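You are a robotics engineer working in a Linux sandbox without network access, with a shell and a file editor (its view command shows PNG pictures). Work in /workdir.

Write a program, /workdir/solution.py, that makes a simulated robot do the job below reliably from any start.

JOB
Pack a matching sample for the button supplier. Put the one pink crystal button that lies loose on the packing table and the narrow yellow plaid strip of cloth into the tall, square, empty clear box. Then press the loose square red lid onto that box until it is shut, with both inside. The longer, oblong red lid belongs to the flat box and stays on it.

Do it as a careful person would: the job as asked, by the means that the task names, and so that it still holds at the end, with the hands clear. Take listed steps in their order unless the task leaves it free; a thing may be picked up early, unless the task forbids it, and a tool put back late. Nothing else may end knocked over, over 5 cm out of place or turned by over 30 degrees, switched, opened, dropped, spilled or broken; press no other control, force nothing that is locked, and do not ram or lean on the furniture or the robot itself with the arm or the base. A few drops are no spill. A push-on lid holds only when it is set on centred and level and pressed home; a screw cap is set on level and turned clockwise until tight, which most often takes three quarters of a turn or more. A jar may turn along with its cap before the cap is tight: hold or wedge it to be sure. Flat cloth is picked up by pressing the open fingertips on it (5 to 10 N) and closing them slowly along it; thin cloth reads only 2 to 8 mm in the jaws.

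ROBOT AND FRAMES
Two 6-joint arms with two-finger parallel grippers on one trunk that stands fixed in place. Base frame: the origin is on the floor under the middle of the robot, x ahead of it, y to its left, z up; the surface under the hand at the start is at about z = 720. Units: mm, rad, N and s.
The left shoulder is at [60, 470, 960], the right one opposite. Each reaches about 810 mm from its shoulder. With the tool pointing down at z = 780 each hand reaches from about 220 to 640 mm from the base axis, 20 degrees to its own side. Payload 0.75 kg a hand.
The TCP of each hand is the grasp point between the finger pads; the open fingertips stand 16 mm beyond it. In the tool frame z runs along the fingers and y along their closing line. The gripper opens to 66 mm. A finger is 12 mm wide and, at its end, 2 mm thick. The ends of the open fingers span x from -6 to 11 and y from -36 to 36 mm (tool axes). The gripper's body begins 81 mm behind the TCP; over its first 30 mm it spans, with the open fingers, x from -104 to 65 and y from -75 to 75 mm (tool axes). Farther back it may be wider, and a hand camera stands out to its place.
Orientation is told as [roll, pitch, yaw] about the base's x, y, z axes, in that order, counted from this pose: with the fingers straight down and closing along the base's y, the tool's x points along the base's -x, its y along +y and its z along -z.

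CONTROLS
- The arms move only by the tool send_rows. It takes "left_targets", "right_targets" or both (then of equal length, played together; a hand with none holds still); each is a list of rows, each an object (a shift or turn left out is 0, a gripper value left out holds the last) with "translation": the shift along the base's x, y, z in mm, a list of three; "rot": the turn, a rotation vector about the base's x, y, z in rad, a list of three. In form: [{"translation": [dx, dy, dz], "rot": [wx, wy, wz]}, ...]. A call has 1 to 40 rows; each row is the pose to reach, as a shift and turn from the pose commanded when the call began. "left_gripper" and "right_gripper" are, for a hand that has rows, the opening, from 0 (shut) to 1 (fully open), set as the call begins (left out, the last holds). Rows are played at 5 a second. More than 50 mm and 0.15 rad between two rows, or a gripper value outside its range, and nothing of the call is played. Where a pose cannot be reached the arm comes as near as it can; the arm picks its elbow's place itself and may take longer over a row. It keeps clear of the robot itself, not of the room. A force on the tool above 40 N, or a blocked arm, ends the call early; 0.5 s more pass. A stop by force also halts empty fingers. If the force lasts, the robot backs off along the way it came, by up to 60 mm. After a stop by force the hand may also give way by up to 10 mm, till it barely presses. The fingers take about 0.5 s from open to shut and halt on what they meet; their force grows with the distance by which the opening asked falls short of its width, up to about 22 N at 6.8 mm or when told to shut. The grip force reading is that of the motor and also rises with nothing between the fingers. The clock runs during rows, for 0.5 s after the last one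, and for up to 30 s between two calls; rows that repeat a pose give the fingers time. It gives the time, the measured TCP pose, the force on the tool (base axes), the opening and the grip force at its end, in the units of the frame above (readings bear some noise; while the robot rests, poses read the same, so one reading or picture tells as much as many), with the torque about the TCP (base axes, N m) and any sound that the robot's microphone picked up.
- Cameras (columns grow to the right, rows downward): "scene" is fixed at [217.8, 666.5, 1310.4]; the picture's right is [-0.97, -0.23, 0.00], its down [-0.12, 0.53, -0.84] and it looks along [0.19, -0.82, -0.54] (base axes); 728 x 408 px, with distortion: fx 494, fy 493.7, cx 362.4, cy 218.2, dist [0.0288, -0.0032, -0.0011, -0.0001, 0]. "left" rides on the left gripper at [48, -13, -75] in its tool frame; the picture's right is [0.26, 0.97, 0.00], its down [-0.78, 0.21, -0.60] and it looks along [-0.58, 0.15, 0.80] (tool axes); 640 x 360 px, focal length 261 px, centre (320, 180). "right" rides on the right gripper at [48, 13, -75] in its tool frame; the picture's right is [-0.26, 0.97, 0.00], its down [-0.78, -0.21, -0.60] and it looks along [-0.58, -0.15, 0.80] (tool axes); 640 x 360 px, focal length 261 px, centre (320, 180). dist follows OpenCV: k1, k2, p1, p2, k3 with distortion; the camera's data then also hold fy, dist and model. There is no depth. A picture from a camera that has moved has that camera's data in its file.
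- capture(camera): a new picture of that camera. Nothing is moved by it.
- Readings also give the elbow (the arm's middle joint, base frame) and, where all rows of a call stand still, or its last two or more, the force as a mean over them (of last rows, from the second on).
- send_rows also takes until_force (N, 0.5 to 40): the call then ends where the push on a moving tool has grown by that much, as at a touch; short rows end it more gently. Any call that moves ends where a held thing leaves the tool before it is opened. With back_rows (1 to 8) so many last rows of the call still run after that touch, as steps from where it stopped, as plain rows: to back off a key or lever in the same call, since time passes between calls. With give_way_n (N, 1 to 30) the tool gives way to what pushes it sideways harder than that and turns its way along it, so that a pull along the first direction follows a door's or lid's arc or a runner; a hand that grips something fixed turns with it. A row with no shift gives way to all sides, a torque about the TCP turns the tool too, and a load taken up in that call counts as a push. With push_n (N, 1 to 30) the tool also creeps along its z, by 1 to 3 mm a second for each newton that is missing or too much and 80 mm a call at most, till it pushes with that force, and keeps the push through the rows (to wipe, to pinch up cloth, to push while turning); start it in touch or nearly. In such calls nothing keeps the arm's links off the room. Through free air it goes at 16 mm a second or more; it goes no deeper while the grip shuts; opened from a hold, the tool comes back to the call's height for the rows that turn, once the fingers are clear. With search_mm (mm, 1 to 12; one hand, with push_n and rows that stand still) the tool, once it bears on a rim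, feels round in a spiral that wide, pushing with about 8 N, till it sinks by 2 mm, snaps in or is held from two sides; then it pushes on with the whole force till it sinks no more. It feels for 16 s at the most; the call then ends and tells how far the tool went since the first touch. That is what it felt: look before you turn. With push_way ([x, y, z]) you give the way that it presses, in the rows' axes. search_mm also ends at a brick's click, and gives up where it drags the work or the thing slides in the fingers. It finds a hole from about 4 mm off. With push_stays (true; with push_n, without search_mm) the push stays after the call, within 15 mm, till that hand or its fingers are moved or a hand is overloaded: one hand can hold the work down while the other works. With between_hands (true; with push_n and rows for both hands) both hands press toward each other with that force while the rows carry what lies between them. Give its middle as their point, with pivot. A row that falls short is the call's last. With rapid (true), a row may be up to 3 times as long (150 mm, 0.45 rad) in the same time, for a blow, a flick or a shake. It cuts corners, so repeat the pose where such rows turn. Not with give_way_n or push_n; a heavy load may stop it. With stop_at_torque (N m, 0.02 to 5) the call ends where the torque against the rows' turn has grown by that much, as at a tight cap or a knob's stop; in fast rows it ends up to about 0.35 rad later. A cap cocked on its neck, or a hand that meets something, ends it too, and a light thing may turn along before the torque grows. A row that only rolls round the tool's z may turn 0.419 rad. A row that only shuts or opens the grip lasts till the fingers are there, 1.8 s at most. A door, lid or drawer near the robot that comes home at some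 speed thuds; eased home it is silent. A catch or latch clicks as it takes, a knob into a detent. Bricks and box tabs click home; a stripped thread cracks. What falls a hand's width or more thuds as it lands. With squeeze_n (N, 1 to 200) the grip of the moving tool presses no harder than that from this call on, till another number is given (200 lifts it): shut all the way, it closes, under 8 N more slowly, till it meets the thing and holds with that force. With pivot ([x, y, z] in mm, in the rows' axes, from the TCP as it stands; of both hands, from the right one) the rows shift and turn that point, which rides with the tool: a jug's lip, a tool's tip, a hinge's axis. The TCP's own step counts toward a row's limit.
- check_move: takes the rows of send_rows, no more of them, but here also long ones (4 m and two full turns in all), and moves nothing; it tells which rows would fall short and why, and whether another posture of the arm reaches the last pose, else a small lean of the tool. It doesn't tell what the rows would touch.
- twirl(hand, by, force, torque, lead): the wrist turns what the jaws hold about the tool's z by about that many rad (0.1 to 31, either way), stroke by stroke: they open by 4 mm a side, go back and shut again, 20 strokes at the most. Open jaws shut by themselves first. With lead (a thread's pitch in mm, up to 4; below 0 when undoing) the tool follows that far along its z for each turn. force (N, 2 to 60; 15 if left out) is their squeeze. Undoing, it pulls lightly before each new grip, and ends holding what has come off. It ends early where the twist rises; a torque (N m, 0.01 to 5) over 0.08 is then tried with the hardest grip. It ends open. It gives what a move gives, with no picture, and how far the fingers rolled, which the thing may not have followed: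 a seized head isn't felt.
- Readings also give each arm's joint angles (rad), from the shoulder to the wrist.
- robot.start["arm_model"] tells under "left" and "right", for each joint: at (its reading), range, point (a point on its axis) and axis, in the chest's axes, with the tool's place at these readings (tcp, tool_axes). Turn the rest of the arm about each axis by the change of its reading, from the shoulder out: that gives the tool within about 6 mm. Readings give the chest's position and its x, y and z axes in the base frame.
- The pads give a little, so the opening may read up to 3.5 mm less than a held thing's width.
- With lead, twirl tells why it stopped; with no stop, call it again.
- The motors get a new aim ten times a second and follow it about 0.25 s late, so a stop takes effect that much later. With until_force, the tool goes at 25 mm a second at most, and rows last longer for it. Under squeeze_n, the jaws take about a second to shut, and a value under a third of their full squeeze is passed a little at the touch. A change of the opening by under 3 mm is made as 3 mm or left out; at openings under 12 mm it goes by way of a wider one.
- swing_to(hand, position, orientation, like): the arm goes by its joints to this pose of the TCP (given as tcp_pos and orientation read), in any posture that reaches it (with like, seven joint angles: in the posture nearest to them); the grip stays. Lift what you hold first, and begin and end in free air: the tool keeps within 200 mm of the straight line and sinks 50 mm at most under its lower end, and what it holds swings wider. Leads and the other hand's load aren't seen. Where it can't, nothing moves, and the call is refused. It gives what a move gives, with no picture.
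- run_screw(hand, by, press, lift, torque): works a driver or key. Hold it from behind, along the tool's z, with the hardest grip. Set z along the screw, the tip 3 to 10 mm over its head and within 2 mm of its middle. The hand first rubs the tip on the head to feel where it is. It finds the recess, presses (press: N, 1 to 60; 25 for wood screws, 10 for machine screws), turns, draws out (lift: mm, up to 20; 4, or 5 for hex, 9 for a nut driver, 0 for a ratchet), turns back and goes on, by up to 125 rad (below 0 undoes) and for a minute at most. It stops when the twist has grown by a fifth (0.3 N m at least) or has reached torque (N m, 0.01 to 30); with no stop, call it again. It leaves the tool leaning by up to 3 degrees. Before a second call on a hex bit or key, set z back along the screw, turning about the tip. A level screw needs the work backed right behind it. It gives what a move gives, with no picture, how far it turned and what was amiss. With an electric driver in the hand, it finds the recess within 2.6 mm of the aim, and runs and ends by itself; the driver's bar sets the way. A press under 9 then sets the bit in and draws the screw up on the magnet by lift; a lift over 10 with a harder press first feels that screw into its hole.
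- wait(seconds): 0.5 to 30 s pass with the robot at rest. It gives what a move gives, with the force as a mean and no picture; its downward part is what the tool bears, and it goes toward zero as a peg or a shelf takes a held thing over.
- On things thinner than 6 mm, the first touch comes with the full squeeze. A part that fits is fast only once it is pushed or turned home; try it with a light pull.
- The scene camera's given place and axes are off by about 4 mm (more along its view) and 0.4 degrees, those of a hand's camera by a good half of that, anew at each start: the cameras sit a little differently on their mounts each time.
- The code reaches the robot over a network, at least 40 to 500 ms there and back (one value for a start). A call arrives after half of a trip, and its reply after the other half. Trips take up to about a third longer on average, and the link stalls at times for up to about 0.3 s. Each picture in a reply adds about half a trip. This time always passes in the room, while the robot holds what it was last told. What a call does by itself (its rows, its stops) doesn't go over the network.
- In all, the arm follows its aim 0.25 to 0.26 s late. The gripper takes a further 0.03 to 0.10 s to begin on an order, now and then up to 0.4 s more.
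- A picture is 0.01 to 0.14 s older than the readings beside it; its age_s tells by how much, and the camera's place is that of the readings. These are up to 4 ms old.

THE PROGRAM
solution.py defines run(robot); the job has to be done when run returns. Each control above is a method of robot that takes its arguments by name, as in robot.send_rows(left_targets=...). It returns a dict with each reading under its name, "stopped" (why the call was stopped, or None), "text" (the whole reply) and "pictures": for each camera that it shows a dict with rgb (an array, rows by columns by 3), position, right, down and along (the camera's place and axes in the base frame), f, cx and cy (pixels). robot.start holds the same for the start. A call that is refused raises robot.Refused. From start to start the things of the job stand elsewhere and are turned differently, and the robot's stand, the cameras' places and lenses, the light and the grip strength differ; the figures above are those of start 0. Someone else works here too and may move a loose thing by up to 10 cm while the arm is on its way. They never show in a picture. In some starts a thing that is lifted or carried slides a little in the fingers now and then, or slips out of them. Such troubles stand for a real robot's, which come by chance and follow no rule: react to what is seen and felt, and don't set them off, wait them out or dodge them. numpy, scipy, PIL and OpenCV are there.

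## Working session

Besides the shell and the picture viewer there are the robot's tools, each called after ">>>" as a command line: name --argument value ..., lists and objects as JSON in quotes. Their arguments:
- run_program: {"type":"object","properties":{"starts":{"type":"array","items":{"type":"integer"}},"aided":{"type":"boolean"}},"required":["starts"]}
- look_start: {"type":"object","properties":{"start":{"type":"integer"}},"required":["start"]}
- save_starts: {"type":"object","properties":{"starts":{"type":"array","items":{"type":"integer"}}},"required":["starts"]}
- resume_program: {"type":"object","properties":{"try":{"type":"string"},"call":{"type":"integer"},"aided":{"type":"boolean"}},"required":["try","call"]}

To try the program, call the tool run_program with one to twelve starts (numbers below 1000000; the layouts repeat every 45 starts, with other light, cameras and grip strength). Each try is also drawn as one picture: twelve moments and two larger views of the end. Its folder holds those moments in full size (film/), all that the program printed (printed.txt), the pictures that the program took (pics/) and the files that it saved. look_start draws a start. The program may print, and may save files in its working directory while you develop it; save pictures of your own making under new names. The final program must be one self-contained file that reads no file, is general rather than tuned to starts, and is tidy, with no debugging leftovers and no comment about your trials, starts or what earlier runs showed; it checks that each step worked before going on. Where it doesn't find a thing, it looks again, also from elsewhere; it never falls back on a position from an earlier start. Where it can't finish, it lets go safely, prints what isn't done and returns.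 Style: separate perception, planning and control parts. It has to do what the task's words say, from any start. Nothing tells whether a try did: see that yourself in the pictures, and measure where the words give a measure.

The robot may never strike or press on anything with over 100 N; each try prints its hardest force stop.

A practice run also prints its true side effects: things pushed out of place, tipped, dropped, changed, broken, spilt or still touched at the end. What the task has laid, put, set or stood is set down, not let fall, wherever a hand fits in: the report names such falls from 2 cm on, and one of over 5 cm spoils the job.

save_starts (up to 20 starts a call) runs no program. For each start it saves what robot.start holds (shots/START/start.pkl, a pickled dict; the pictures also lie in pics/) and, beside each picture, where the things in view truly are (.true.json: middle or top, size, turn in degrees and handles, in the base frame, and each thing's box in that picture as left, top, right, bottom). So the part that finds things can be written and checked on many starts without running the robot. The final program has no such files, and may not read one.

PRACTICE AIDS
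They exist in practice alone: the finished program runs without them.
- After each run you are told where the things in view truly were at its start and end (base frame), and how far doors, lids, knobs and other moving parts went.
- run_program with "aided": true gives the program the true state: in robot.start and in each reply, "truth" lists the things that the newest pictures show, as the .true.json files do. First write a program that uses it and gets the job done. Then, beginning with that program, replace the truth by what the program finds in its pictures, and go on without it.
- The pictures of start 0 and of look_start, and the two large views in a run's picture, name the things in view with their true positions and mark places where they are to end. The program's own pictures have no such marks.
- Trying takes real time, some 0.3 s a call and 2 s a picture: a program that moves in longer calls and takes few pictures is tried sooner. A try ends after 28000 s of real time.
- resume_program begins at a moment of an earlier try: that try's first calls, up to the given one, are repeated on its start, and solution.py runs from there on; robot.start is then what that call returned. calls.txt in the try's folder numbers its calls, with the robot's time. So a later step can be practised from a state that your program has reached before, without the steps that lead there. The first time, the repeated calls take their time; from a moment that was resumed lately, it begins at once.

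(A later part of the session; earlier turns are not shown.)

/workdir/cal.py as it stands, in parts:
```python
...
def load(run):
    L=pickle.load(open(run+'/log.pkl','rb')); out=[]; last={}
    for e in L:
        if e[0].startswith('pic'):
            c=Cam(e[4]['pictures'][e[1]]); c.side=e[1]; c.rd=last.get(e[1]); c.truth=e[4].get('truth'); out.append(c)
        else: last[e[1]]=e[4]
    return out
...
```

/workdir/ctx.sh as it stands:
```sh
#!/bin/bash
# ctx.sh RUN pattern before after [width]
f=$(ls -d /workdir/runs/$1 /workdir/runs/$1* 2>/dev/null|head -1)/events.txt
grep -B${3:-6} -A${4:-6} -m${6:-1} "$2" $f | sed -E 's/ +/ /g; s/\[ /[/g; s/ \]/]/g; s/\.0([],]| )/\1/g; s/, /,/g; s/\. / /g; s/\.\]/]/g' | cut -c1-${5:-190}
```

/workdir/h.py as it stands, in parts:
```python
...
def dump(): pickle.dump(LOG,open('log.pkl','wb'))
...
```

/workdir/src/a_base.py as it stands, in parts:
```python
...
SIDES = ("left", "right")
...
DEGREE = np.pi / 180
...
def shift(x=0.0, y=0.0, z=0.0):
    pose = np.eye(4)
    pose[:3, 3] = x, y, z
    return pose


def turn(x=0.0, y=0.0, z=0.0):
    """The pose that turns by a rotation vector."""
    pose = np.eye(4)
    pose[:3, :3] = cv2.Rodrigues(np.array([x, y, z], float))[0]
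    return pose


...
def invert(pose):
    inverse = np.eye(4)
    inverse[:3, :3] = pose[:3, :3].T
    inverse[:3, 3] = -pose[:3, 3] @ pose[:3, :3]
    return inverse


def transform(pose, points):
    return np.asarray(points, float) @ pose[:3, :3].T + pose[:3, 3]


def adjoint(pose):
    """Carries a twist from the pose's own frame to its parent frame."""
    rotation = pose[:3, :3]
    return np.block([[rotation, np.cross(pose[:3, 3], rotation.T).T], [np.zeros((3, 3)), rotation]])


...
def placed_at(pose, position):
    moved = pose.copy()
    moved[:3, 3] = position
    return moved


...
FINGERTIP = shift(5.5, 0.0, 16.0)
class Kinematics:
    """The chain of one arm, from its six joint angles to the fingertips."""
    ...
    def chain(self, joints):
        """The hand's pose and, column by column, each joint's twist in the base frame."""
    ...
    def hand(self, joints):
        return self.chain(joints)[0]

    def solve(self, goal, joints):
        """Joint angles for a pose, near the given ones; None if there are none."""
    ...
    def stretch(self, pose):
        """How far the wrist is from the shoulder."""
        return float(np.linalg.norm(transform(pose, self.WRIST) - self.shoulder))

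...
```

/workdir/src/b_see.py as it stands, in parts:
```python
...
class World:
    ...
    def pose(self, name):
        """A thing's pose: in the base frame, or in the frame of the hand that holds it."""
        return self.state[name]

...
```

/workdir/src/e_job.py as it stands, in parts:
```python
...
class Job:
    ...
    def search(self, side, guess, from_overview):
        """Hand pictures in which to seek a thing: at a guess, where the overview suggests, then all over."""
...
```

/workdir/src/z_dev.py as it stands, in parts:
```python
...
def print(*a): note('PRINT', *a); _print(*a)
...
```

View /workdir/runs/025_start7/film.png

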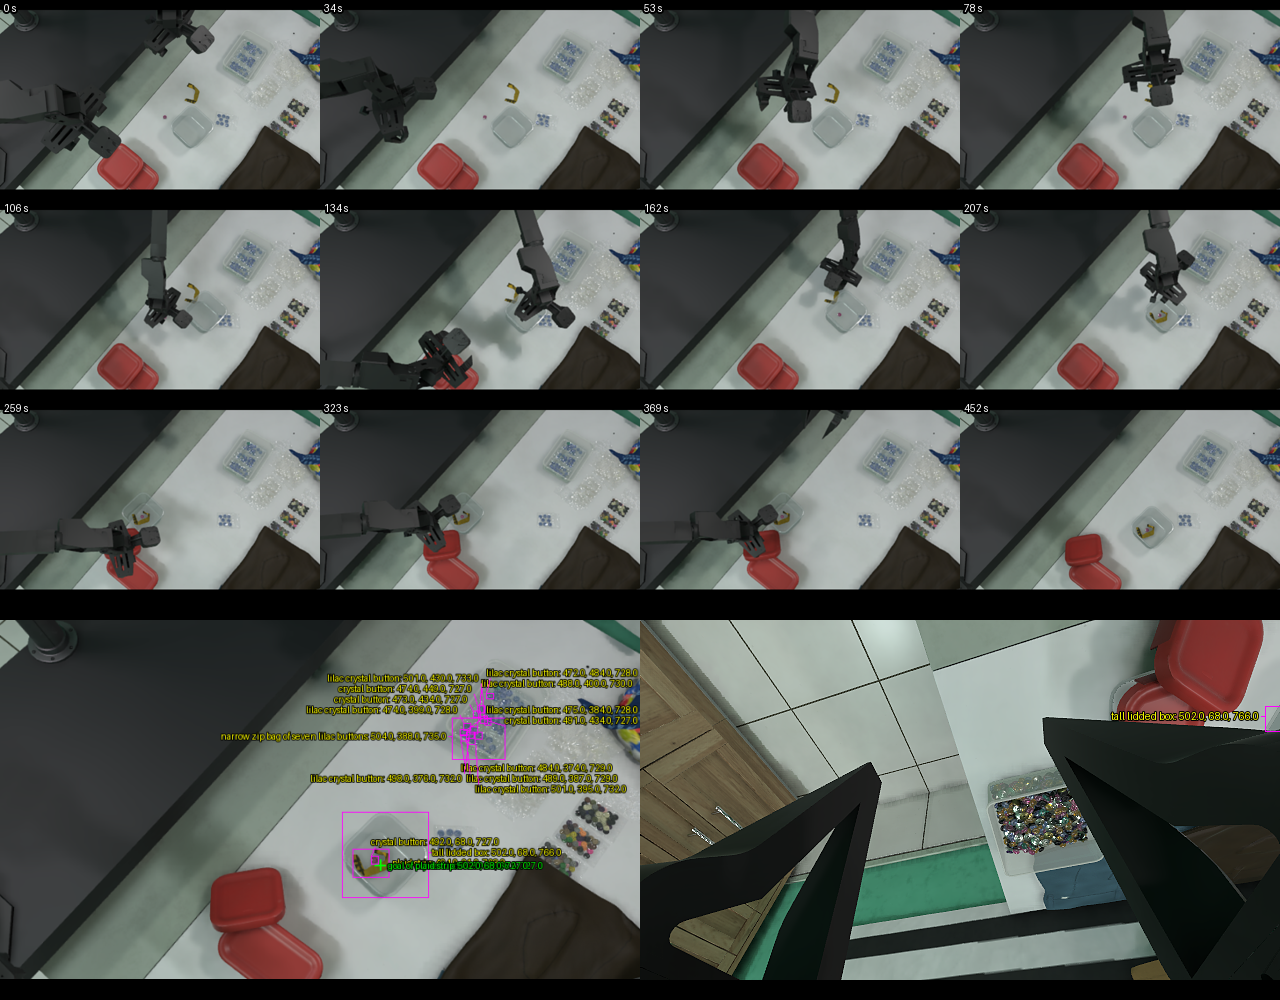

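```bash
cd /workdir && cat > slips.py <<'E'
import pickle,glob,sys,re
exec(open('src/a_base.py').read())
np.set_printoptions(suppress=True,precision=1,linewidth=200)
for d in sorted(glob.glob('runs/'+sys.argv[1])):
    try: L=pickle.load(open(d+'/log.pkl','rb'))
    except Exception: continue
    t0={}
    for i,(k,kw,r) in enumerate(L):
        if k!='send': continue
        s='left' if 'left_targets' in kw else 'right'
        if kw.get(s+'_gripper')==0: t0[s]=(r['time_s'],r[s+'_opening'],np.array(r[s+'_tcp_pos']),r[s+'_finger_force'])
        if r['stopped'] and 'left the tool' in r['stopped']:
            n=int(re.search(r'row (\d+)',r['stopped']).group(1)); rows=kw[s+'_targets']; T=np.array([[0]*6]+[x['translation']+x['rot'] for x in rows]); D=np.diff(T,axis=0)
            pr=[x for x in L[:i] if x[0]=='send'][-1][2]
            print(d[5:],i,s[0],'row',n,'/',len(rows),'dt',round(r['time_s']-t0[s][0],1),'grip',t0[s][1],t0[s][3],'before',pr[s+'_opening'],'moved',np.array(r[s+'_tcp_pos'])-t0[s][2],'heard',r.get('heard'))
            print('    steps',[f'{np.linalg.norm(x[:3]):.0f}/{np.linalg.norm(x[3:])/DEGREE:.0f}' for x in D[:n+1]])
E
python3 slips.py '02[2-5]*'; ./ctx.sh 025_start11 'PRINT' 8 3
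```

```text
022_start1 129 r row 16 / 23 dt 11.8 grip 10.8 32.8 before 10.8 moved [-148.5   30.4   74.3] heard None
    steps ['13/6', '10/6', '10/6', '10/6', '10/6', '10/6', '10/6', '10/7', '10/7', '10/7', '10/7', '10/7', '10/7', '10/7', '10/7', '10/7', '10/7']
023_start16 141 r row 16 / 20 dt 12.0 grip 10.9 21.9 before 10.9 moved [-106.6   45.2   75.4] heard None
    steps ['10/8', '8/7', '8/7', '8/7', '8/7', '8/7', '8/7', '8/7', '8/7', '8/7', '8/7', '8/7', '8/7', '8/7', '8/7', '8/7', '8/7']
023_start43 142 r row 20 / 20 dt 12.4 grip 11.0 24.5 before 11.0 moved [-177.9   64.9   54.7] heard None
    steps ['12/6', '11/6', '11/6', '11/6', '11/6', '11/6', '11/6', '11/6', '11/6', '11/6', '11/6', '11/6', '11/6', '11/6', '11/6', '11/6', '11/6', '30/3', '10/0', '0/0']
025_start30 70 l row 12 / 15 dt 11.4 grip 12.2 31.7 before 12.2 moved [117.  -48.6 130.6] heard thud
    steps ['22/0', '20/0', '20/0', '20/0', '20/0', '23/8', '15/7', '15/7', '14/7', '16/7', '16/7', '16/7', '16/7']
025_start39 163 r row 19 / 20 dt 10.5 grip 10.9 32.6 before 10.9 moved [-164.6   85.2   49.3] heard None
    steps ['12/7', '10/7', '10/7', '10/7', '10/7', '10/7', '10/7', '10/7', '10/7', '10/7', '10/7', '10/7', '10/7', '10/7', '10/7', '10/7', '10/7', '10/7', '10/7', '0/0']
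025_start7 152 r row 7 / 18 dt 7.2 grip 10.8 32.7 before 10.8 moved [-44.4  45.1  54.6] heard None
    steps ['11/6', '10/6', '10/6', '9/6', '10/6', '10/6', '10/6', '10/6']
== slide_box #40 t=69.4
 mv #41 l [478.9 67.9 976.9] miss [4.4 -1.9 -9.6] op 65.9 F [-21,19.8,-8.4] str 573 
 see #42 left lid:1.00/0.50/0 obl:0.83/0.46/0 box:0.90/0.85/0 box[597.2 -11.8 720] y79 t0 T[596,-19,766] y78 t0 lid[449.3 -175.9 789.1] y1 t7.2 T[447,-180,791] y-90 t7
 mv #43 r [537.2 -32.8 835.5] miss [-14.5 -5.1 -26.1] op 33.1 F [-14.1,-10.2,5] str 536 
 see #44 right lid:- obl:- box:-
 mv #45 r [539.4 -21 823.5] miss [2.8 1.5 1] op 33.1 F [-19.7,-13.2,3.7] str 544 
 mv #46 r [541.9 -7.8 810.1] miss [5.3 -0.9 7] op 33.1 F [-17.6,-13.6,7.6] str 553 
 mv #47 r [543.1 -1.5 803.7] miss [3.9 1.5 10.6] op 32.9 F [-18.9,-13.9,10.5] str 558 
PRINT Trying again: the right hand met something on its way down.
== recover #47 t=81.5
 grip r 32.9 -> 32.9
 mv #49 r [541.5 -28 842.6] miss [-6.9 -0.3 -16.8] op 33.1 F [21.9,13.9,-8] str 540 
```

```bash
cd /workdir
cat > sag4.py <<'E'
import pickle,glob
exec(open('src/a_base.py').read())
np.set_printoptions(suppress=True,precision=3,linewidth=200)
G=[]
for d in sorted(glob.glob('runs/02[235]*')):
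    L=pickle.load(open(d+'/log.pkl','rb')); st=L[0][2]; ch={k:Kinematics(st,k) for k in SIDES}
    jq=lambda r,k:np.array(r[k+'_joint angles'])[Kinematics.JOINTS]
    for k in SIDES:
        tcp=ch[k].hand(jq(st,k))@invert(FINGERTIP); tcp0=tcp.copy(); S=[]; prev=jq(st,k)
        for i,(kind,kw,r) in enumerate(L):
            if kind!='send' or k+'_targets' not in kw: continue
            if r['stopped'] or 'out of reach' in r['text']: break
            rows=kw[k+'_targets']; P=[placed_at(turn(*x['rot'])@tcp,tcp[:3,3]+x['translation']) for x in rows]; tcp=P[-1]
            q=jq(r,k); pose,tw=ch[k].chain(q); c=ch[k].solve(tcp@FINGERTIP,q)
            if c is None or len(rows)<7 or pose[2,3]<845 or ch[k].stretch(pose)>565: continue
            cb=ch[k].solve(P[-6]@FINGERTIP,q)
            if cb is None: continue
            p=np.array(r[k+'_tcp_pos']); W=np.r_[r[k+'_force'],np.array(r[k+'_moment'])*1000+np.cross(p,r[k+'_force'])]; tau=tw.T@W/1000
            Ji=np.linalg.inv(adjoint(shift(*-p))@tw); M=np.eye(6); M[3:,3:]=tcp[:3,:3]@tcp0[:3,:3].T
            # gravity levers: torque of a unit weight at the wrist and at the tcp about each joint
            lev=lambda x:tw.T@np.r_[[0,0,-1],np.cross(x,[0,0,-1])]/1000
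            S.append(dict(e=(c-q)/DEGREE,tau=tau,A=Ji@M/DEGREE,lw=lev(transform(pose,ch[k].WRIST)),lt=lev(p),d=(c-cb)/DEGREE,q=q,Jt=(adjoint(shift(*-pose[:3,3]))@tw)[:3]*DEGREE))
        if len(S)>8: G.append((d[5:],k,S,st))
pickle.dump([g[:3] for g in G],open('sag.pkl','wb'))
n=len(G); rows=[];y=[]
for g,(d,k,S,st) in enumerate(G):
    for s in S:
        for j in range(6):
            x=np.zeros(6*n+24); x[6*g:6*g+6]=s['A'][j]; x[6*n+4*j:6*n+4*j+4]=[s['tau'][j],s['lw'][j],s['lt'][j],np.sin(s['q'][1])*(j==1)]; rows.append(x); y.append(s['e'][j])
X=np.array(rows); y=np.array(y); c=np.linalg.solve(X.T@X+1e-4*np.eye(X.shape[1]),X.T@y); res=(y-X@c).reshape(-1,6)
print('res',res.std(0)); print(c[6*n:].reshape(6,4))
for g,(d,k,S,st) in enumerate(G[:12]): print(d,k,c[6*g:6*g+3].round(1),c[6*g+3:6*g+6],st[k+'_orientation'],st[k+'_force'])
E
python3 sag4.py
```

```text
res [0.229 0.973 0.33  0.226 0.338 0.32 ]
[[ -0.052   0.      0.      0.   ]
 [ -0.043  -8.214   5.056   0.375]
 [ -0.097  -1.659   0.355   0.   ]
 [  0.02   -0.995  -5.138   0.   ]
 [  0.023 -33.514  -1.068   0.   ]
 [ -1.292   5.379 -15.285   0.   ]]
022_start0 left [ 1.2  0.  -6.2] [ 0.017  0.012 -0.   ] [0.009, 0.007, -0.002] [0.3, -0.3, -1.3]
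022_start0 right [ 0.2 -0.4 -8.9] [-0.016  0.014  0.001] [-0.009, 0.011, 0.0] [0.2, -0.3, -0.7]
022_start1 left [-0.2 -0.6 -5. ] [ 0.011  0.014 -0.002] [0.005, 0.011, -0.002] [-0.3, -0.2, 0.4]
022_start1 right [ -0.2   1.7 -10.1] [-0.02   0.01   0.006] [-0.012, 0.005, 0.0] [0.7, 1.4, 1.0]
022_start11 left [-0.2 -0.5 -8.6] [ 0.019  0.013 -0.004] [0.012, 0.007, -0.002] [0.5, -1.1, 0.5]
022_start11 right [ 1.6  0.4 -6. ] [-0.012  0.013  0.002] [-0.005, 0.009, 0.002] [0.4, -1.0, -0.1]
022_start37 left [-0.7  0.  -5.4] [ 0.013  0.011 -0.003] [0.009, 0.009, -0.002] [-0.5, -0.2, 0.9]
022_start37 right [ 0.3  0.9 -8.4] [-0.02   0.009  0.   ] [-0.01, 0.005, 0.0] [-0.7, -0.2, -0.5]
023_start16 left [-0.7 -0.7 -9.1] [ 0.015  0.013 -0.004] [0.012, 0.007, -0.002] [0.2, 0.7, 1.6]
023_start16 right [ -0.2  -0.3 -10. ] [-0.021  0.016  0.005] [-0.012, 0.005, 0.002] [0.6, -0.3, -0.1]
023_start29 left [-0.6 -0.6 -7. ] [ 0.012  0.018 -0.001] [0.009, 0.009, 0.0] [-0.6, -0.7, 0.4]
023_start29 right [ 0.6  0.9 -8.5] [-0.02   0.012  0.002] [-0.009, 0.005, -0.001] [-0.3, -0.2, 0.0]
```

```bash
cd /workdir; cat src/a_base.py src/b_see.py
```

```text
"""Pack the loose pink button and the plaid strip into the tall clear box and press its lid shut.

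Perception fits the outlines of known shapes in the pictures and feeds them to one filter, which
estimates where the things are and how far the joint readings and the cameras are off.  Planning
chooses hand poses and sliding paths from these estimates.  Control moves the soft arms to true
poses.  The job strings the steps together and checks each of them.

Lengths are in mm and angles in rad.  A pose is a 4 x 4 matrix; a hand's pose is that of the point
between its fingertips, with the tool's axes.
"""
from collections import namedtuple
from itertools import product

import cv2
import numpy as np
from scipy.spatial.transform import Rotation

SIDES = ("left", "right")
TABLE = 720.0
WORK_AREA = ((150.0, 730.0), (-330.0, 470.0))
BOX_HEIGHT = 93.0
BOX_WALL = 55.0
LID_RIM = 55.0
LID_RECESS = 5.0
LID_SEAT = 92.5
DEGREE = np.pi / 180


class Trouble(Exception):
    """A step cannot be finished."""


# ======================================================================================
# Geometry
# ======================================================================================

def shift(x=0.0, y=0.0, z=0.0):
    pose = np.eye(4)
    pose[:3, 3] = x, y, z
    return pose


def turn(x=0.0, y=0.0, z=0.0):
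    """The pose that turns by a rotation vector."""
    pose = np.eye(4)
    pose[:3, :3] = cv2.Rodrigues(np.array([x, y, z], float))[0]
    return pose


def from_twist(twist):
    return shift(*twist[:3]) @ turn(*twist[3:])


def to_twist(pose):
    return np.r_[pose[:3, 3], Rotation.from_matrix(pose[:3, :3]).as_rotvec()]


def invert(pose):
    inverse = np.eye(4)
    inverse[:3, :3] = pose[:3, :3].T
    inverse[:3, 3] = -pose[:3, 3] @ pose[:3, :3]
    return inverse


def transform(pose, points):
    return np.asarray(points, float) @ pose[:3, :3].T + pose[:3, 3]


def adjoint(pose):
    """Carries a twist from the pose's own frame to its parent frame."""
    rotation = pose[:3, :3]
    return np.block([[rotation, np.cross(pose[:3, 3], rotation.T).T], [np.zeros((3, 3)), rotation]])


def from_axes(axes, position):
    """The pose with these three axes, made exactly square."""
    left, _, right = np.linalg.svd(np.array(axes, float).T)
    pose = shift(*position)
    pose[:3, :3] = left @ right
    return pose


def upright(x, y, z, yaw=0.0):
    return shift(x, y, z) @ turn(z=yaw)


def placed_at(pose, position):
    moved = pose.copy()
    moved[:3, 3] = position
    return moved


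def yaw_of(pose):
    return np.arctan2(pose[1, 0], pose[0, 0])


def tilt_of(pose):
    return np.arccos(np.clip(pose[2, 2], -1, 1))


def step_between(start, end):
    """Shift and rotation vector from one pose to another, in base axes."""
    return np.r_[end[:3, 3] - start[:3, 3], to_twist(end @ invert(start))[3:]]


def blend(start, end, share):
    step = step_between(start, end) * share
    return placed_at(turn(*step[3:]) @ start, start[:3, 3] + step[:3])


def flat_distance(a, b):
    return float(np.hypot(*(a[:2, 3] - b[:2, 3])))


def wrap(angle, period=2 * np.pi):
    return (angle + period / 2) % period - period / 2


DOWN = turn(y=np.pi)
FINGERTIP = shift(5.5, 0.0, 16.0)


class Kinematics:
    """The chain of one arm, from its six joint angles to the fingertips."""

    JOINTS = [0, 1, 3, 4, 5, 6]
    WRIST = np.array([-5.5, 0.0, -216.0])

    def __init__(self, start, side):
        model, chest = start["arm_model"][side], np.array(start["chest position"])
        self.zero = np.array(model["at"])[self.JOINTS]
        self.limits = np.array(model["range"])[self.JOINTS].T
        self.points = np.array(model["point"])[self.JOINTS] + chest
        self.axes = np.array(model["axis"])[self.JOINTS]
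        self.axes /= np.linalg.norm(self.axes, axis=1, keepdims=True)
        self.home = from_axes(model["tool_axes"], model["tcp"] + chest) @ FINGERTIP
        self.shoulder = self.points[1]

    def chain(self, joints):
        """The hand's pose and, column by column, each joint's twist in the base frame."""
        pose, points, axes = np.eye(4), [], []
        for angle, point, axis in zip(joints - self.zero, self.points, self.axes):
            points.append(transform(pose, point))
            axes.append(pose[:3, :3] @ axis)
            link = turn(*(axis * angle))
            link[:3, 3] = point - link[:3, :3] @ point
            pose = pose @ link
        return pose @ self.home, np.c_[np.cross(points, axes), axes].T

    def hand(self, joints):
        return self.chain(joints)[0]

    def solve(self, goal, joints):
        """Joint angles for a pose, near the given ones; None if there are none."""
        weights = np.repeat([1.0, 200.0], 3)
        for _ in range(40):
            pose, twists = self.chain(joints)
            error = step_between(pose, goal) * weights
            if np.abs(error).max() < 0.02:
                return joints
            slope = adjoint(shift(*-pose[:3, 3])) @ twists * weights[:, None]
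            step = np.linalg.solve(slope.T @ slope + 25 * np.eye(6), slope.T @ error)
            joints = joints + step * min(1.0, 0.4 / np.abs(step).max())
        return None

    def posture(self, goal):
        """Joint angles for a pose with the elbow up and the forearm unrolled, or None."""
        bearing = self.bearing(transform(goal, self.WRIST))
        ahead = self.bearing(transform(self.home, self.WRIST))
        waist = self.zero[0] + (bearing - ahead) * np.sign(self.axes[0, 2])
        joints = np.array([waist, 0.3, 1.5, 0.0, 1.2, 0.0])
        pose, twists = self.chain(joints)
        across = (invert(pose) @ goal)[:2, :2]
        roll = np.arctan2(across[1, 0] - across[0, 1], across[0, 0] + across[1, 1])
        joints[5] = roll * np.sign(twists[3:, 5] @ pose[:3, 2])
        joints = self.solve(goal, joints)
        if joints is None:
            return None
        joints[5] = wrap(joints[5])
        inside = (joints > self.limits[0] + 0.15) & (joints < self.limits[1] - 0.15)
        return joints if inside.all() and abs(joints[3]) < 1.3 and joints[4] > 0.25 else None

    def stretch(self, pose):
        """How far the wrist is from the shoulder."""
        return float(np.linalg.norm(transform(pose, self.WRIST) - self.shoulder))

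    def bearing(self, point):
        return np.arctan2(point[1] - self.shoulder[1], point[0] - self.shoulder[0])

    def range_to(self, points):
        return np.linalg.norm(points[..., :2] - self.shoulder[:2], axis=-1)


# ======================================================================================
# Perception
# ======================================================================================

def rounded_ring(half_x, half_y, radius, z):
    angles = (np.arange(4)[:, None] + np.linspace(0, 1, 7)) * np.pi / 2
    corners = np.array([[1, 1], [-1, 1], [-1, -1], [1, -1]]) * [half_x - radius, half_y - radius]
    x, y = corners[:, :1] + radius * np.cos(angles), corners[:, 1:] + radius * np.sin(angles)
    return np.c_[x.ravel(), y.ravel(), np.full(x.size, z)]


def lid_hull(half_x, half_y, radius):
    profile = ((0.7, -8.6), (0.0, 5.6), (0.4, 7.0), (1.4, 8.1), (3.0, 8.6))
    return np.vstack([rounded_ring(half_x - inset, half_y - inset, radius - inset, z) for inset, z in profile])


def make_shape(parts, *traits):
    return Shape(parts, np.vstack(parts), *traits)


Shape = namedtuple("Shape", "parts hull feature contrast symmetry heights freedom")
BOX_FLANGE = np.vstack([rounded_ring(59, 59, 26.5, 91.8), rounded_ring(59, 59, 26.5, 89.8)])
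BOX_BODY = np.vstack([rounded_ring(55, 55, 23, 89.8), rounded_ring(49.1, 49.1, 21.5, 1.5)])
SHAPES = {
    "lid": make_shape([lid_hull(62.3, 62.3, 28.6)], "red", 0.15, np.pi / 2, TABLE + np.array([9, 40, 70, 96]), (14, 8)),
    "oblong lid": make_shape([lid_hull(84.8, 48.8, 29.4)], "red", 0.15, np.pi, [TABLE + 59.5], (1, 0.3)),
    "box": make_shape([BOX_FLANGE, BOX_BODY], "tint", 0.016, np.pi / 2, [TABLE], (0.3, 0.1)),
}
Fit = namedtuple("Fit", "view information gradient support coverage surprise searched")


def table_white(rgb):
    """The colour in which a camera shows the white table."""
    pixels = rgb.reshape(-1, 3)[::7].astype(np.float32)
    order = np.argsort(pixels.sum(axis=1))
    return np.median(pixels[order[int(0.8 * len(order)):int(0.95 * len(order))]], axis=0)


class Picture:
    """One picture: its lens, its colour features and the joint readings that belong to it."""

    def __init__(self, camera, data, joints, white):
        self.camera, self.joints = camera, joints
        self.focal = np.array([data["f"], data.get("fy", data["f"])])
        self.centre = np.array([data["cx"], data["cy"]]) - 0.5
        self.distortion = np.zeros(5) if data.get("dist") is None else np.array(data["dist"], float)
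        colour = cv2.GaussianBlur(data["rgb"].astype(np.float32), (0, 0), 0.7) / white
        red, green, blue = cv2.split(colour)
        brightest, self.grey = colour.max(axis=2), colour.mean(axis=2)
        self.features = {
            "red": red - green,
            "tint": cv2.GaussianBlur(blue - red, (0, 0), 0.7),
            "pink": np.minimum(red - green, 2.5 * (blue - green)) / (brightest + 0.1),
            "yellow": (np.minimum(red, green) - blue - np.abs(red - 1.15 * green) / 2) / (brightest + 0.1),
        }
        self.is_red = (red - np.maximum(green, blue)) > 0.35 * brightest + 0.03
        self.is_dark = (brightest < 0.36) & ~self.is_red
        self.is_plain = (brightest - colour.min(axis=2) < 0.17 * brightest) & (brightest > 0.42)
        self.is_smooth = np.abs(self.grey - cv2.blur(self.grey, (5, 5))) < 0.03
        self.is_burnt = (data["rgb"].min(axis=2) > 251).astype(np.float32)
        self.blind = {"red": self.is_dark.astype(np.float32), "tint": (~self.is_plain).astype(np.float32)}

    def project(self, points):
        """Pixels of points that are given in the camera's frame."""
        plane = points[..., :2] / np.maximum(points[..., 2:], 1.0)
        if self.distortion.any():
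            k1, k2, p1, p2, k3 = self.distortion
            x, y = plane[..., 0], plane[..., 1]
            r2 = np.minimum(x * x + y * y, 2.0)
            gain = 1 + r2 * (k1 + r2 * (k2 + r2 * k3)) + 2 * (p1 * y + p2 * x)
            plane = np.stack([x * gain + p2 * r2, y * gain + p1 * r2], axis=-1)
        return plane * self.focal + self.centre

    def cast(self, camera, pixels, height):
        """Where the rays through these pixels meet a level plane."""
        plane = (np.reshape(pixels, (-1, 1, 2)) - self.centre) / self.focal
        plane = cv2.undistortPoints(plane, np.eye(3), self.distortion)[:, 0]
        rays = np.c_[plane, np.ones(len(plane))] @ camera[:3, :3].T
        return camera[:3, 3] + rays * (height - camera[2, 3]) / np.minimum(rays[:, 2:], -1e-3)

    def top_view(self, camera, image, middle, height, half, outside=0.0):
        """An image resampled onto a level square, one cell to the mm, with rows along x."""
        steps = np.arange(-half, half + 1.0)
        x, y = np.meshgrid(middle[0] + steps, middle[1] + steps, indexing="ij")
        points = np.stack([x, y, np.full_like(x, height)], axis=-1)
        return sample(image, self.project(transform(invert(camera), points)), outside)


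def sample(image, pixels, outside=0.0):
    return cv2.remap(image.astype(np.float32, copy=False), pixels.astype(np.float32), None,
                     cv2.INTER_LINEAR, borderMode=cv2.BORDER_CONSTANT, borderValue=outside)


def silhouette(picture, hull, view, count):
    """Points along a convex body's outline: on the body, in the picture, and outward normals."""
    seen = transform(view, hull)
    pixels = picture.project(seen)
    first = cv2.convexHull(pixels.astype(np.float32), returnPoints=False)[:, 0]
    second = np.roll(first, -1)
    sides = pixels[second] - pixels[first]
    lengths = np.hypot(*sides.T) + 1e-9
    ends = np.cumsum(lengths)
    along = np.arange(count) * ends[-1] / count
    k = np.searchsorted(ends, along, "right")
    share = 1 - (ends[k] - along) / lengths[k]
    depth = np.maximum(seen[:, 2], 1.0)
    share = share * depth[first[k]] / (share * depth[first[k]] + (1 - share) * depth[second[k]])
    points = hull[first[k]] + share[:, None] * (hull[second[k]] - hull[first[k]])
    normals = sides[k, ::-1] * [1, -1] / lengths[k, None]
    return points, picture.project(transform(view, points)), normals


def beyond(ring, pixels):
    """How far pixels lie outside a silhouette."""
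    _, rim, normals = ring
    return (pixels @ normals.T - np.sum(rim * normals, axis=1)).max(axis=1)


def outline(picture, shape, view, cover):
    """The silhouette of a shape made of convex parts, less what lies near or behind a covering body."""
    rings = [silhouette(picture, part, view, 40 + 120 // len(shape.parts)) for part in shape.parts]
    points, pixels, normals = (np.vstack(column) for column in zip(*rings))
    keep = np.all([beyond(ring, pixels) > -0.05 for ring in rings], axis=0)
    if cover is not None:
        keep &= beyond(silhouette(picture, cover, view, 40), pixels) > 5 * picture.focal[0] / view[2, 3]
    return points[keep], pixels[keep], normals[keep]


def outline_score(picture, shape, pixels, normals, gap):
    """How well each row of pixels runs along the edge of the shape's colour; 1 is best."""
    inner, outer = pixels - gap * normals, pixels + gap * normals
    feature, blind = picture.features[shape.feature], picture.blind[shape.feature]
    inside = sample(feature, inner)
    score = np.clip((inside - sample(feature, outer)) / shape.contrast, -1, 1)
    if shape.feature == "red":
        score = np.where(inside > shape.contrast, np.maximum(score, 0.25), -1)
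    return np.where(sample(blind, inner, 1) + sample(blind, outer, 1) > 0.3, 0.1, score).mean(axis=1)


def find_edges(picture, shape, pixels, normals, reach):
    """For each outline point: was an edge found, is it hidden, and how far out does it lie."""
    def across(image):
        return np.mean([sample(image, lines + k * beside) for k in range(-2, 3)], axis=0)

    steps = np.arange(-reach - 1.5, reach + 1.6, 0.5)
    lines = pixels[:, None] + steps[:, None] * normals[:, None]
    beside = 1.5 * normals[:, None, ::-1] * [1, -1]
    values = across(picture.features[shape.feature])
    blind = cv2.dilate(sample(picture.blind[shape.feature], lines, 1), np.ones((1, 11))) > 0.3
    drop, hidden = values[:, :-4] - values[:, 4:], blind[:, blind.shape[1] // 2]
    if shape.feature == "red":
        hidden = hidden | (values.min(axis=1) > shape.contrast) & (values[:, -1] > 0.5 * values[:, 0])
    else:
        grey = across(picture.grey)
        lighter = grey[:, :-4] - grey[:, 4:]
        drop += 0.2 * np.maximum(lighter * (grey[:, 4:] < 0.8), -lighter * (grey[:, 4:] > 0.55))
        hidden = hidden | (sample(picture.is_burnt, lines).mean(axis=1) > 0.8)
    drop = np.where(blind[:, 2:-2], 0, drop)
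    steps, before, peak, after = steps[3:-3], drop[:, :-2], drop[:, 1:-1], drop[:, 2:]
< truncated lines 354-371 >
...ture, within the uncertainty, that lays the outline on its edges."""
    points, pixels, normals = (column[::2] for column in ring)
    slopes = pixel_slopes(picture, view, points)
    common = slopes.mean(axis=0)
    scatter = common @ spread @ common.T + np.eye(2)
    warp = np.sqrt(np.einsum("nij,jk,nik->n", slopes - common, spread, slopes - common).mean())
    gap = float(np.clip(warp, 2, 6))
    radius = min(3.5 * np.sqrt(np.linalg.eigvalsh(scatter)[-1]), 90)
    offsets = np.reshape(np.meshgrid(*2 * [np.linspace(-radius, radius, 2 * int(radius / gap * 1.5) + 1)]), (2, -1)).T
    unlikely = np.einsum("ni,ij,nj->n", offsets, np.linalg.inv(scatter), offsets)
    scores = outline_score(picture, shape, pixels + offsets[:, None], normals, gap) - 0.005 * unlikely
    return offsets[np.argmax(scores)], gap, radius


def fit_outline(picture, shape, view, spread, cover=None):
    """Lays a shape on its edges, given its expected pose in the camera and that pose's covariance."""
    if view[2, 3] < 40 or np.abs(view[:2, 3]).max() > 2 * view[2, 3]:
        return None
    tolerance = max(0.9 if shape.feature == "red" else 1.3, 0.8 * picture.focal[0] / np.linalg.norm(view[:3, 3]))
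    ring = outline(picture, shape, view, cover)
    if len(ring[0]) < 30:
        return None
    offset, gap, radius = coarse_offset(picture, shape, view, spread, ring)
    error = np.zeros(6)
    for reach in np.ceil(np.array([2 * gap, 2 * gap, 1.5 * gap, gap, 2, 2]) * max(1, tolerance / 1.5)):
        current = view @ from_twist(error)
        points, pixels, normals = outline(picture, shape, current, cover)
        found, hidden, distance = find_edges(picture, shape, pixels + offset, normals, reach)
        if found.sum() < 15:
            return None
        slopes = np.einsum("ni,nij->nj", normals, pixel_slopes(picture, current, points))[found]
        misses = distance[found]
        distance = misses + normals[found] @ offset
        for _ in range(4):
            weights = 0.12 / (0.5 * tolerance) ** 2 / (1 + (misses / max(reach / 4, 0.5 * tolerance)) ** 2)
            information, gradient = slopes.T * weights @ slopes, slopes.T * weights @ distance
            step = np.linalg.solve(np.eye(6) + spread @ information, spread @ gradient - error)
            misses = distance - slopes @ step
        error, offset = error + step, np.zeros(2)
    good = np.sum(np.abs(misses) < tolerance)
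    return Fit(current, information, gradient, good / np.sum(~hidden), good / len(hidden),
               error @ np.linalg.solve(spread, error), radius > 20 * tolerance)


def is_sound(fit):
    """The farther a fit lies from what was expected, the more of its outline must be seen."""
    return (fit is not None and fit.support > 0.58 + 0.012 * fit.surprise + 0.12 * fit.searched
            and fit.coverage > 0.25 + 0.2 * fit.searched)


def sweep(picture, camera, shape, height):
    """The upright poses on the table whose outlines match the picture best, with their scores."""
    cell, to_camera, results = 72.0, invert(camera), []
    offsets = np.array([(x, y, 0.0) for x, y in product(np.arange(-34, 35, 4), repeat=2)]) @ camera[:3, :3]
    for x, y in product(*(np.arange(low + cell / 2, high + cell / 2, cell) for low, high in WORK_AREA)):
        middle = transform(to_camera, [x, y, height + shape.hull[:, 2].mean()])
        if middle[2] < 100 or np.any(np.abs(picture.project(middle) - picture.centre) > picture.centre + 30):
            continue
        gap, best = max(2.0, 3.0 * picture.focal[0] / middle[2]), (-1.0, None)
        for yaw in np.arange(0, shape.symmetry - 1e-6, 7.5 * DEGREE):
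            view = to_camera @ upright(x, y, height, yaw)
            points, _, normals = silhouette(picture, shape.hull, view, 48)
            pixels = picture.project(transform(view, points) + offsets[:, None])
            scores = outline_score(picture, shape, pixels, normals, gap)
            if scores.max() > best[0]:
                best = scores.max(), camera @ shift(*offsets[np.argmax(scores)]) @ view
        if best[0] > 0.4:
            results.append(best)
    return sorted(results, key=lambda result: -result[0])


class World:
    """A Kalman filter over the joint offsets, the cameras' mounts and the poses of the things."""

    CAMERAS = ("left", "right", "scene")
    BLOCKS = ("left joints", "right joints", "jitter") + CAMERAS + tuple(SHAPES)

    def __init__(self, start, chains, joints):
        self.chains, self.state, self.holder = chains, {"jitter": np.eye(4)}, {}
        self.covariance = np.zeros((6 * len(self.BLOCKS),) * 2)
        self.last_joints = dict(joints)
        for side in SIDES:
            self.state[side + " joints"] = np.zeros(6)
            self._reset(side + " joints", np.array([1.2, 1.5, 1.5, 2.5, 2.5, 2.5]) * DEGREE)
        for camera in self.CAMERAS:
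            data = start["pictures"][camera]
            pose = from_axes([data["right"], data["down"], data["along"]], data["position"])
            if camera in SIDES:
                pose = invert(chains[camera].hand(joints[camera])) @ pose
            self.state[camera] = pose
            self._reset(camera, np.repeat([1.7, 0.25 * DEGREE] if camera in SIDES else [5, 0.4 * DEGREE], 3))

    def _span(self, block):
        first = 6 * self.BLOCKS.index(block)
        return slice(first, first + 6)

    def _reset(self, block, deviations):
        span = self._span(block)
        self.covariance[span, :] = self.covariance[:, span] = 0
        self.covariance[span, span] = np.diag(np.square(deviations))

    def _locate(self, name, joints, state):
        """The pose of a camera or thing, and its twist in the base frame for each filter entry."""
        pose, slopes = state[name], np.zeros((6, len(self.covariance)))
        side = name if name in SIDES else self.holder.get(name)
        if side:
            hand, slopes[:, self._span(side + " joints")] = self.chains[side].chain(
                joints[side] + state[side + " joints"])
            pose = hand @ pose
        slopes[:, self._span(name)] = adjoint(pose)
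        if name in self.CAMERAS:
            pose = pose @ state["jitter"]
            slopes[:, self._span("jitter")] = adjoint(pose)
        return pose, slopes

    def _view(self, picture, name, state):
        camera, camera_slopes = self._locate(picture.camera, picture.joints, state)
        thing, thing_slopes = self._locate(name, picture.joints, state)
        return invert(camera) @ thing, adjoint(invert(thing)) @ (thing_slopes - camera_slopes)

    def _corrected(self, change):
        return {block: value + change[self._span(block)] if value.ndim == 1
                else value @ from_twist(change[self._span(block)]) for block, value in self.state.items()}

    def offsets(self, side):
        return self.state[side + " joints"]

    def knows(self, name):
        return name in self.state

    def pose(self, name):
        """A thing's pose: in the base frame, or in the frame of the hand that holds it."""
        return self.state[name]

    def camera(self, picture):
        return self._locate(picture.camera, picture.joints, self.state)[0]

    def put(self, name, pose, across, height, tilt, yaw, holder=None):
        """Starts a thing's estimate afresh, with these standard deviations."""
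        self.state[name], self.holder[name] = pose, holder
        self._reset(name, [across, across, height, tilt * DEGREE, tilt * DEGREE, yaw * DEGREE])

    def forget(self, name):
        self.state.pop(name, None)
        self.holder.pop(name, None)

    def begin(self, picture):
        """Allows for the sag that changes with the posture and for each picture's own error."""
        for side in SIDES:
            travel = np.abs(picture.joints[side] - self.last_joints[side]).max()
            span = self._span(side + " joints")
            self.covariance[span, span] += np.eye(6) * travel * (0.12 * DEGREE) ** 2
        self.last_joints = picture.joints
        self.state["jitter"] = np.eye(4)
        self._reset("jitter", np.repeat([1.0, 0.15 * DEGREE], 3))

    def match(self, picture, name):
        view, slopes = self._view(picture, name, self.state)
        cover, neighbour = None, {"lid": "oblong lid", "oblong lid": "lid"}.get(name)
        if self.knows(neighbour):
            cover = transform(invert(view) @ self._view(picture, neighbour, self.state)[0], SHAPES[neighbour].hull)
        return fit_outline(picture, SHAPES[name], view, slopes @ self.covariance @ slopes.T, cover)

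    def absorb(self, picture, name, fit):
        change = np.zeros(len(self.covariance))
        for _ in range(3):
            view, slopes = self._view(picture, name, self._corrected(change))
            miss = to_twist(invert(fit.view) @ view) - slopes @ change
            link = self.covariance @ slopes.T
            gain = link @ np.linalg.inv(np.eye(6) + fit.information @ slopes @ link)
            change = gain @ (fit.gradient - fit.information @ miss)
        self.state = self._corrected(change)
        self.covariance -= gain @ fit.information @ link.T
        self.covariance = (self.covariance + self.covariance.T) / 2

    def track(self, picture, name):
        """Refines a thing's pose from a picture; False if it does not show where expected."""
        fit = self.match(picture, name) if self.knows(name) else None
        if not is_sound(fit):
            return False
        self.absorb(picture, name, fit)
        return True

    def candidates(self, picture, name):
        """Rough poses, best first, at which a thing may stand in a picture."""
        camera, shape = self.camera(picture), SHAPES[name]
        found = [result for height in shape.heights for result in sweep(picture, camera, shape, height)]
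        found = [pose for _, pose in sorted(found, key=lambda result: -result[0])[:12]]
        return [pose for pose in found if name != "box" or looks_empty(picture, camera, pose)][:5]

    def assume(self, name, pose):
        """Starts a thing's estimate from a rough pose, keeping to the side that was called its front."""
        if self.knows(name) and not self.holder[name]:
            step = SHAPES[name].symmetry
            pose = pose @ turn(z=step * round((yaw_of(self.pose(name)) - yaw_of(pose)) / step))
        self.put(name, pose, 15, *SHAPES[name].freedom, 6)

    def find(self, picture, name):
        """Searches a whole picture for a thing and starts its estimate anew; False if it is not there."""
        saved = dict(self.state), dict(self.holder), self.covariance
        best = 0.45, None
        for pose in self.candidates(picture, name):
            self.covariance = saved[2].copy()
            self.assume(name, pose)
            fit = self.match(picture, name)
            if is_sound(fit) and fit.coverage > best[0]:
                best = fit.coverage, pose, fit
        self.state, self.holder, self.covariance = saved
        if best[1] is None:
            return False
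        self.assume(name, best[1])
        self.absorb(picture, name, self.match(picture, name))
        return True


def looks_empty(picture, camera, box):
    """Tells the box from the clear tubs that are full of buttons."""
    steps = np.linspace(-42, 42, 22)
    floor = np.array([[(x, y, z) for x, y in product(steps, steps)] for z in (5.0, 50.0)])
    pixels = picture.project(transform(invert(camera) @ box, floor))
    packed = (picture.features["yellow"] > 0.1) | (picture.features["pink"] > 0.1)
    counted = sample(~(picture.is_dark | picture.is_red | packed), pixels) > 0.9
    return counted.any() and sample(picture.is_plain & picture.is_smooth, pixels)[counted].mean() > 0.6


def coloured_patches(picture, camera, mask, height):
    """The middle and area of each patch of a mask that lies in the work area, on a level plane."""
    for contour in cv2.findContours(mask.astype(np.uint8), cv2.RETR_EXTERNAL, cv2.CHAIN_APPROX_NONE)[0]:
        if len(contour) < 6:
            continue
        outline = picture.cast(camera, cv2.convexHull(contour).astype(float), height)
        moments = cv2.moments(outline[:, :2].astype(np.float32))
        if moments["m00"] > 1:
            middle = np.array([moments["m10"] / moments["m00"], moments["m01"] / moments["m00"], height])
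            if all(low < value < high for value, (low, high) in zip(middle, WORK_AREA)):
                yield middle, moments["m00"]


def find_button(picture, camera, expected=None, height=TABLE + 2.6):
    """The middle of the pink button that lies by itself on a smooth ground, or None."""
    pink, best = picture.features["pink"] > 0.13, (0.83, None)
    ignored = picture.is_dark | picture.is_red | (picture.features["yellow"] > 0.1)
    counted = cv2.dilate(ignored.astype(np.uint8), np.ones((5, 5))) == 0
    radius = np.hypot(*np.mgrid[-40:41, -40:41])
    for middle, area in coloured_patches(picture, camera, pink, height):
        if 55 < area < 260:
            around = (radius > 13) & (radius < 40) & (picture.top_view(camera, counted, middle, height, 40) > 0.9)
            if around.sum() > 1200:
                smooth = picture.top_view(camera, picture.is_smooth & ~pink, middle, height, 40)
                score = smooth[around].mean() - 0.08 * abs(np.log(area / 130))
                if expected is not None and np.linalg.norm(middle - expected) < 60:
                    score += 0.3
                if score > best[0]:
                    best = score, middle
    return best[1]


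Strip = namedtuple("Strip", "middle points depth")


def find_strip(picture, camera, height=TABLE + 1):
    """The yellow plaid strip: its middle, its points, and a map of their distance from its edge."""
    yellow = picture.features["yellow"]
    joined = cv2.morphologyEx((yellow > 0.2).astype(np.uint8), cv2.MORPH_CLOSE, np.ones((5, 5)))
    disc, half, best = cv2.getStructuringElement(cv2.MORPH_ELLIPSE, (13, 13)), 85, (200, None)
    for middle, area in coloured_patches(picture, camera, joined, height):
        if not 120 < area < 7000:
            continue
        colour, plain, smooth = (picture.top_view(camera, image, middle, height, half)
                                 for image in (yellow, picture.is_plain, picture.is_smooth))
        cloth = cv2.morphologyEx((colour > 0.2).astype(np.uint8), cv2.MORPH_CLOSE, disc) & (plain < 0.5)
        labels = cv2.connectedComponents(cv2.dilate(cloth, disc))[1] * cloth
        if not labels.any():
            continue
        cloth = (labels == np.bincount(labels[labels > 0]).argmax()).astype(np.uint8)
        around = cv2.dilate(cloth, disc, iterations=3) > cv2.dilate(cloth, disc)
        merit = np.percentile(colour[cloth > 0], 75) + 0.4 * np.mean((plain * smooth)[around])
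        if best[0] < cloth.sum() < 3000 and merit > 0.47:
            cells = np.argwhere(cloth)[::5]
            points = np.c_[cells - half, np.zeros(len(cells))] + middle
            best = cloth.sum(), Strip(middle, points, cv2.distanceTransform(cloth, cv2.DIST_L2, 5))
    return best[1]
```

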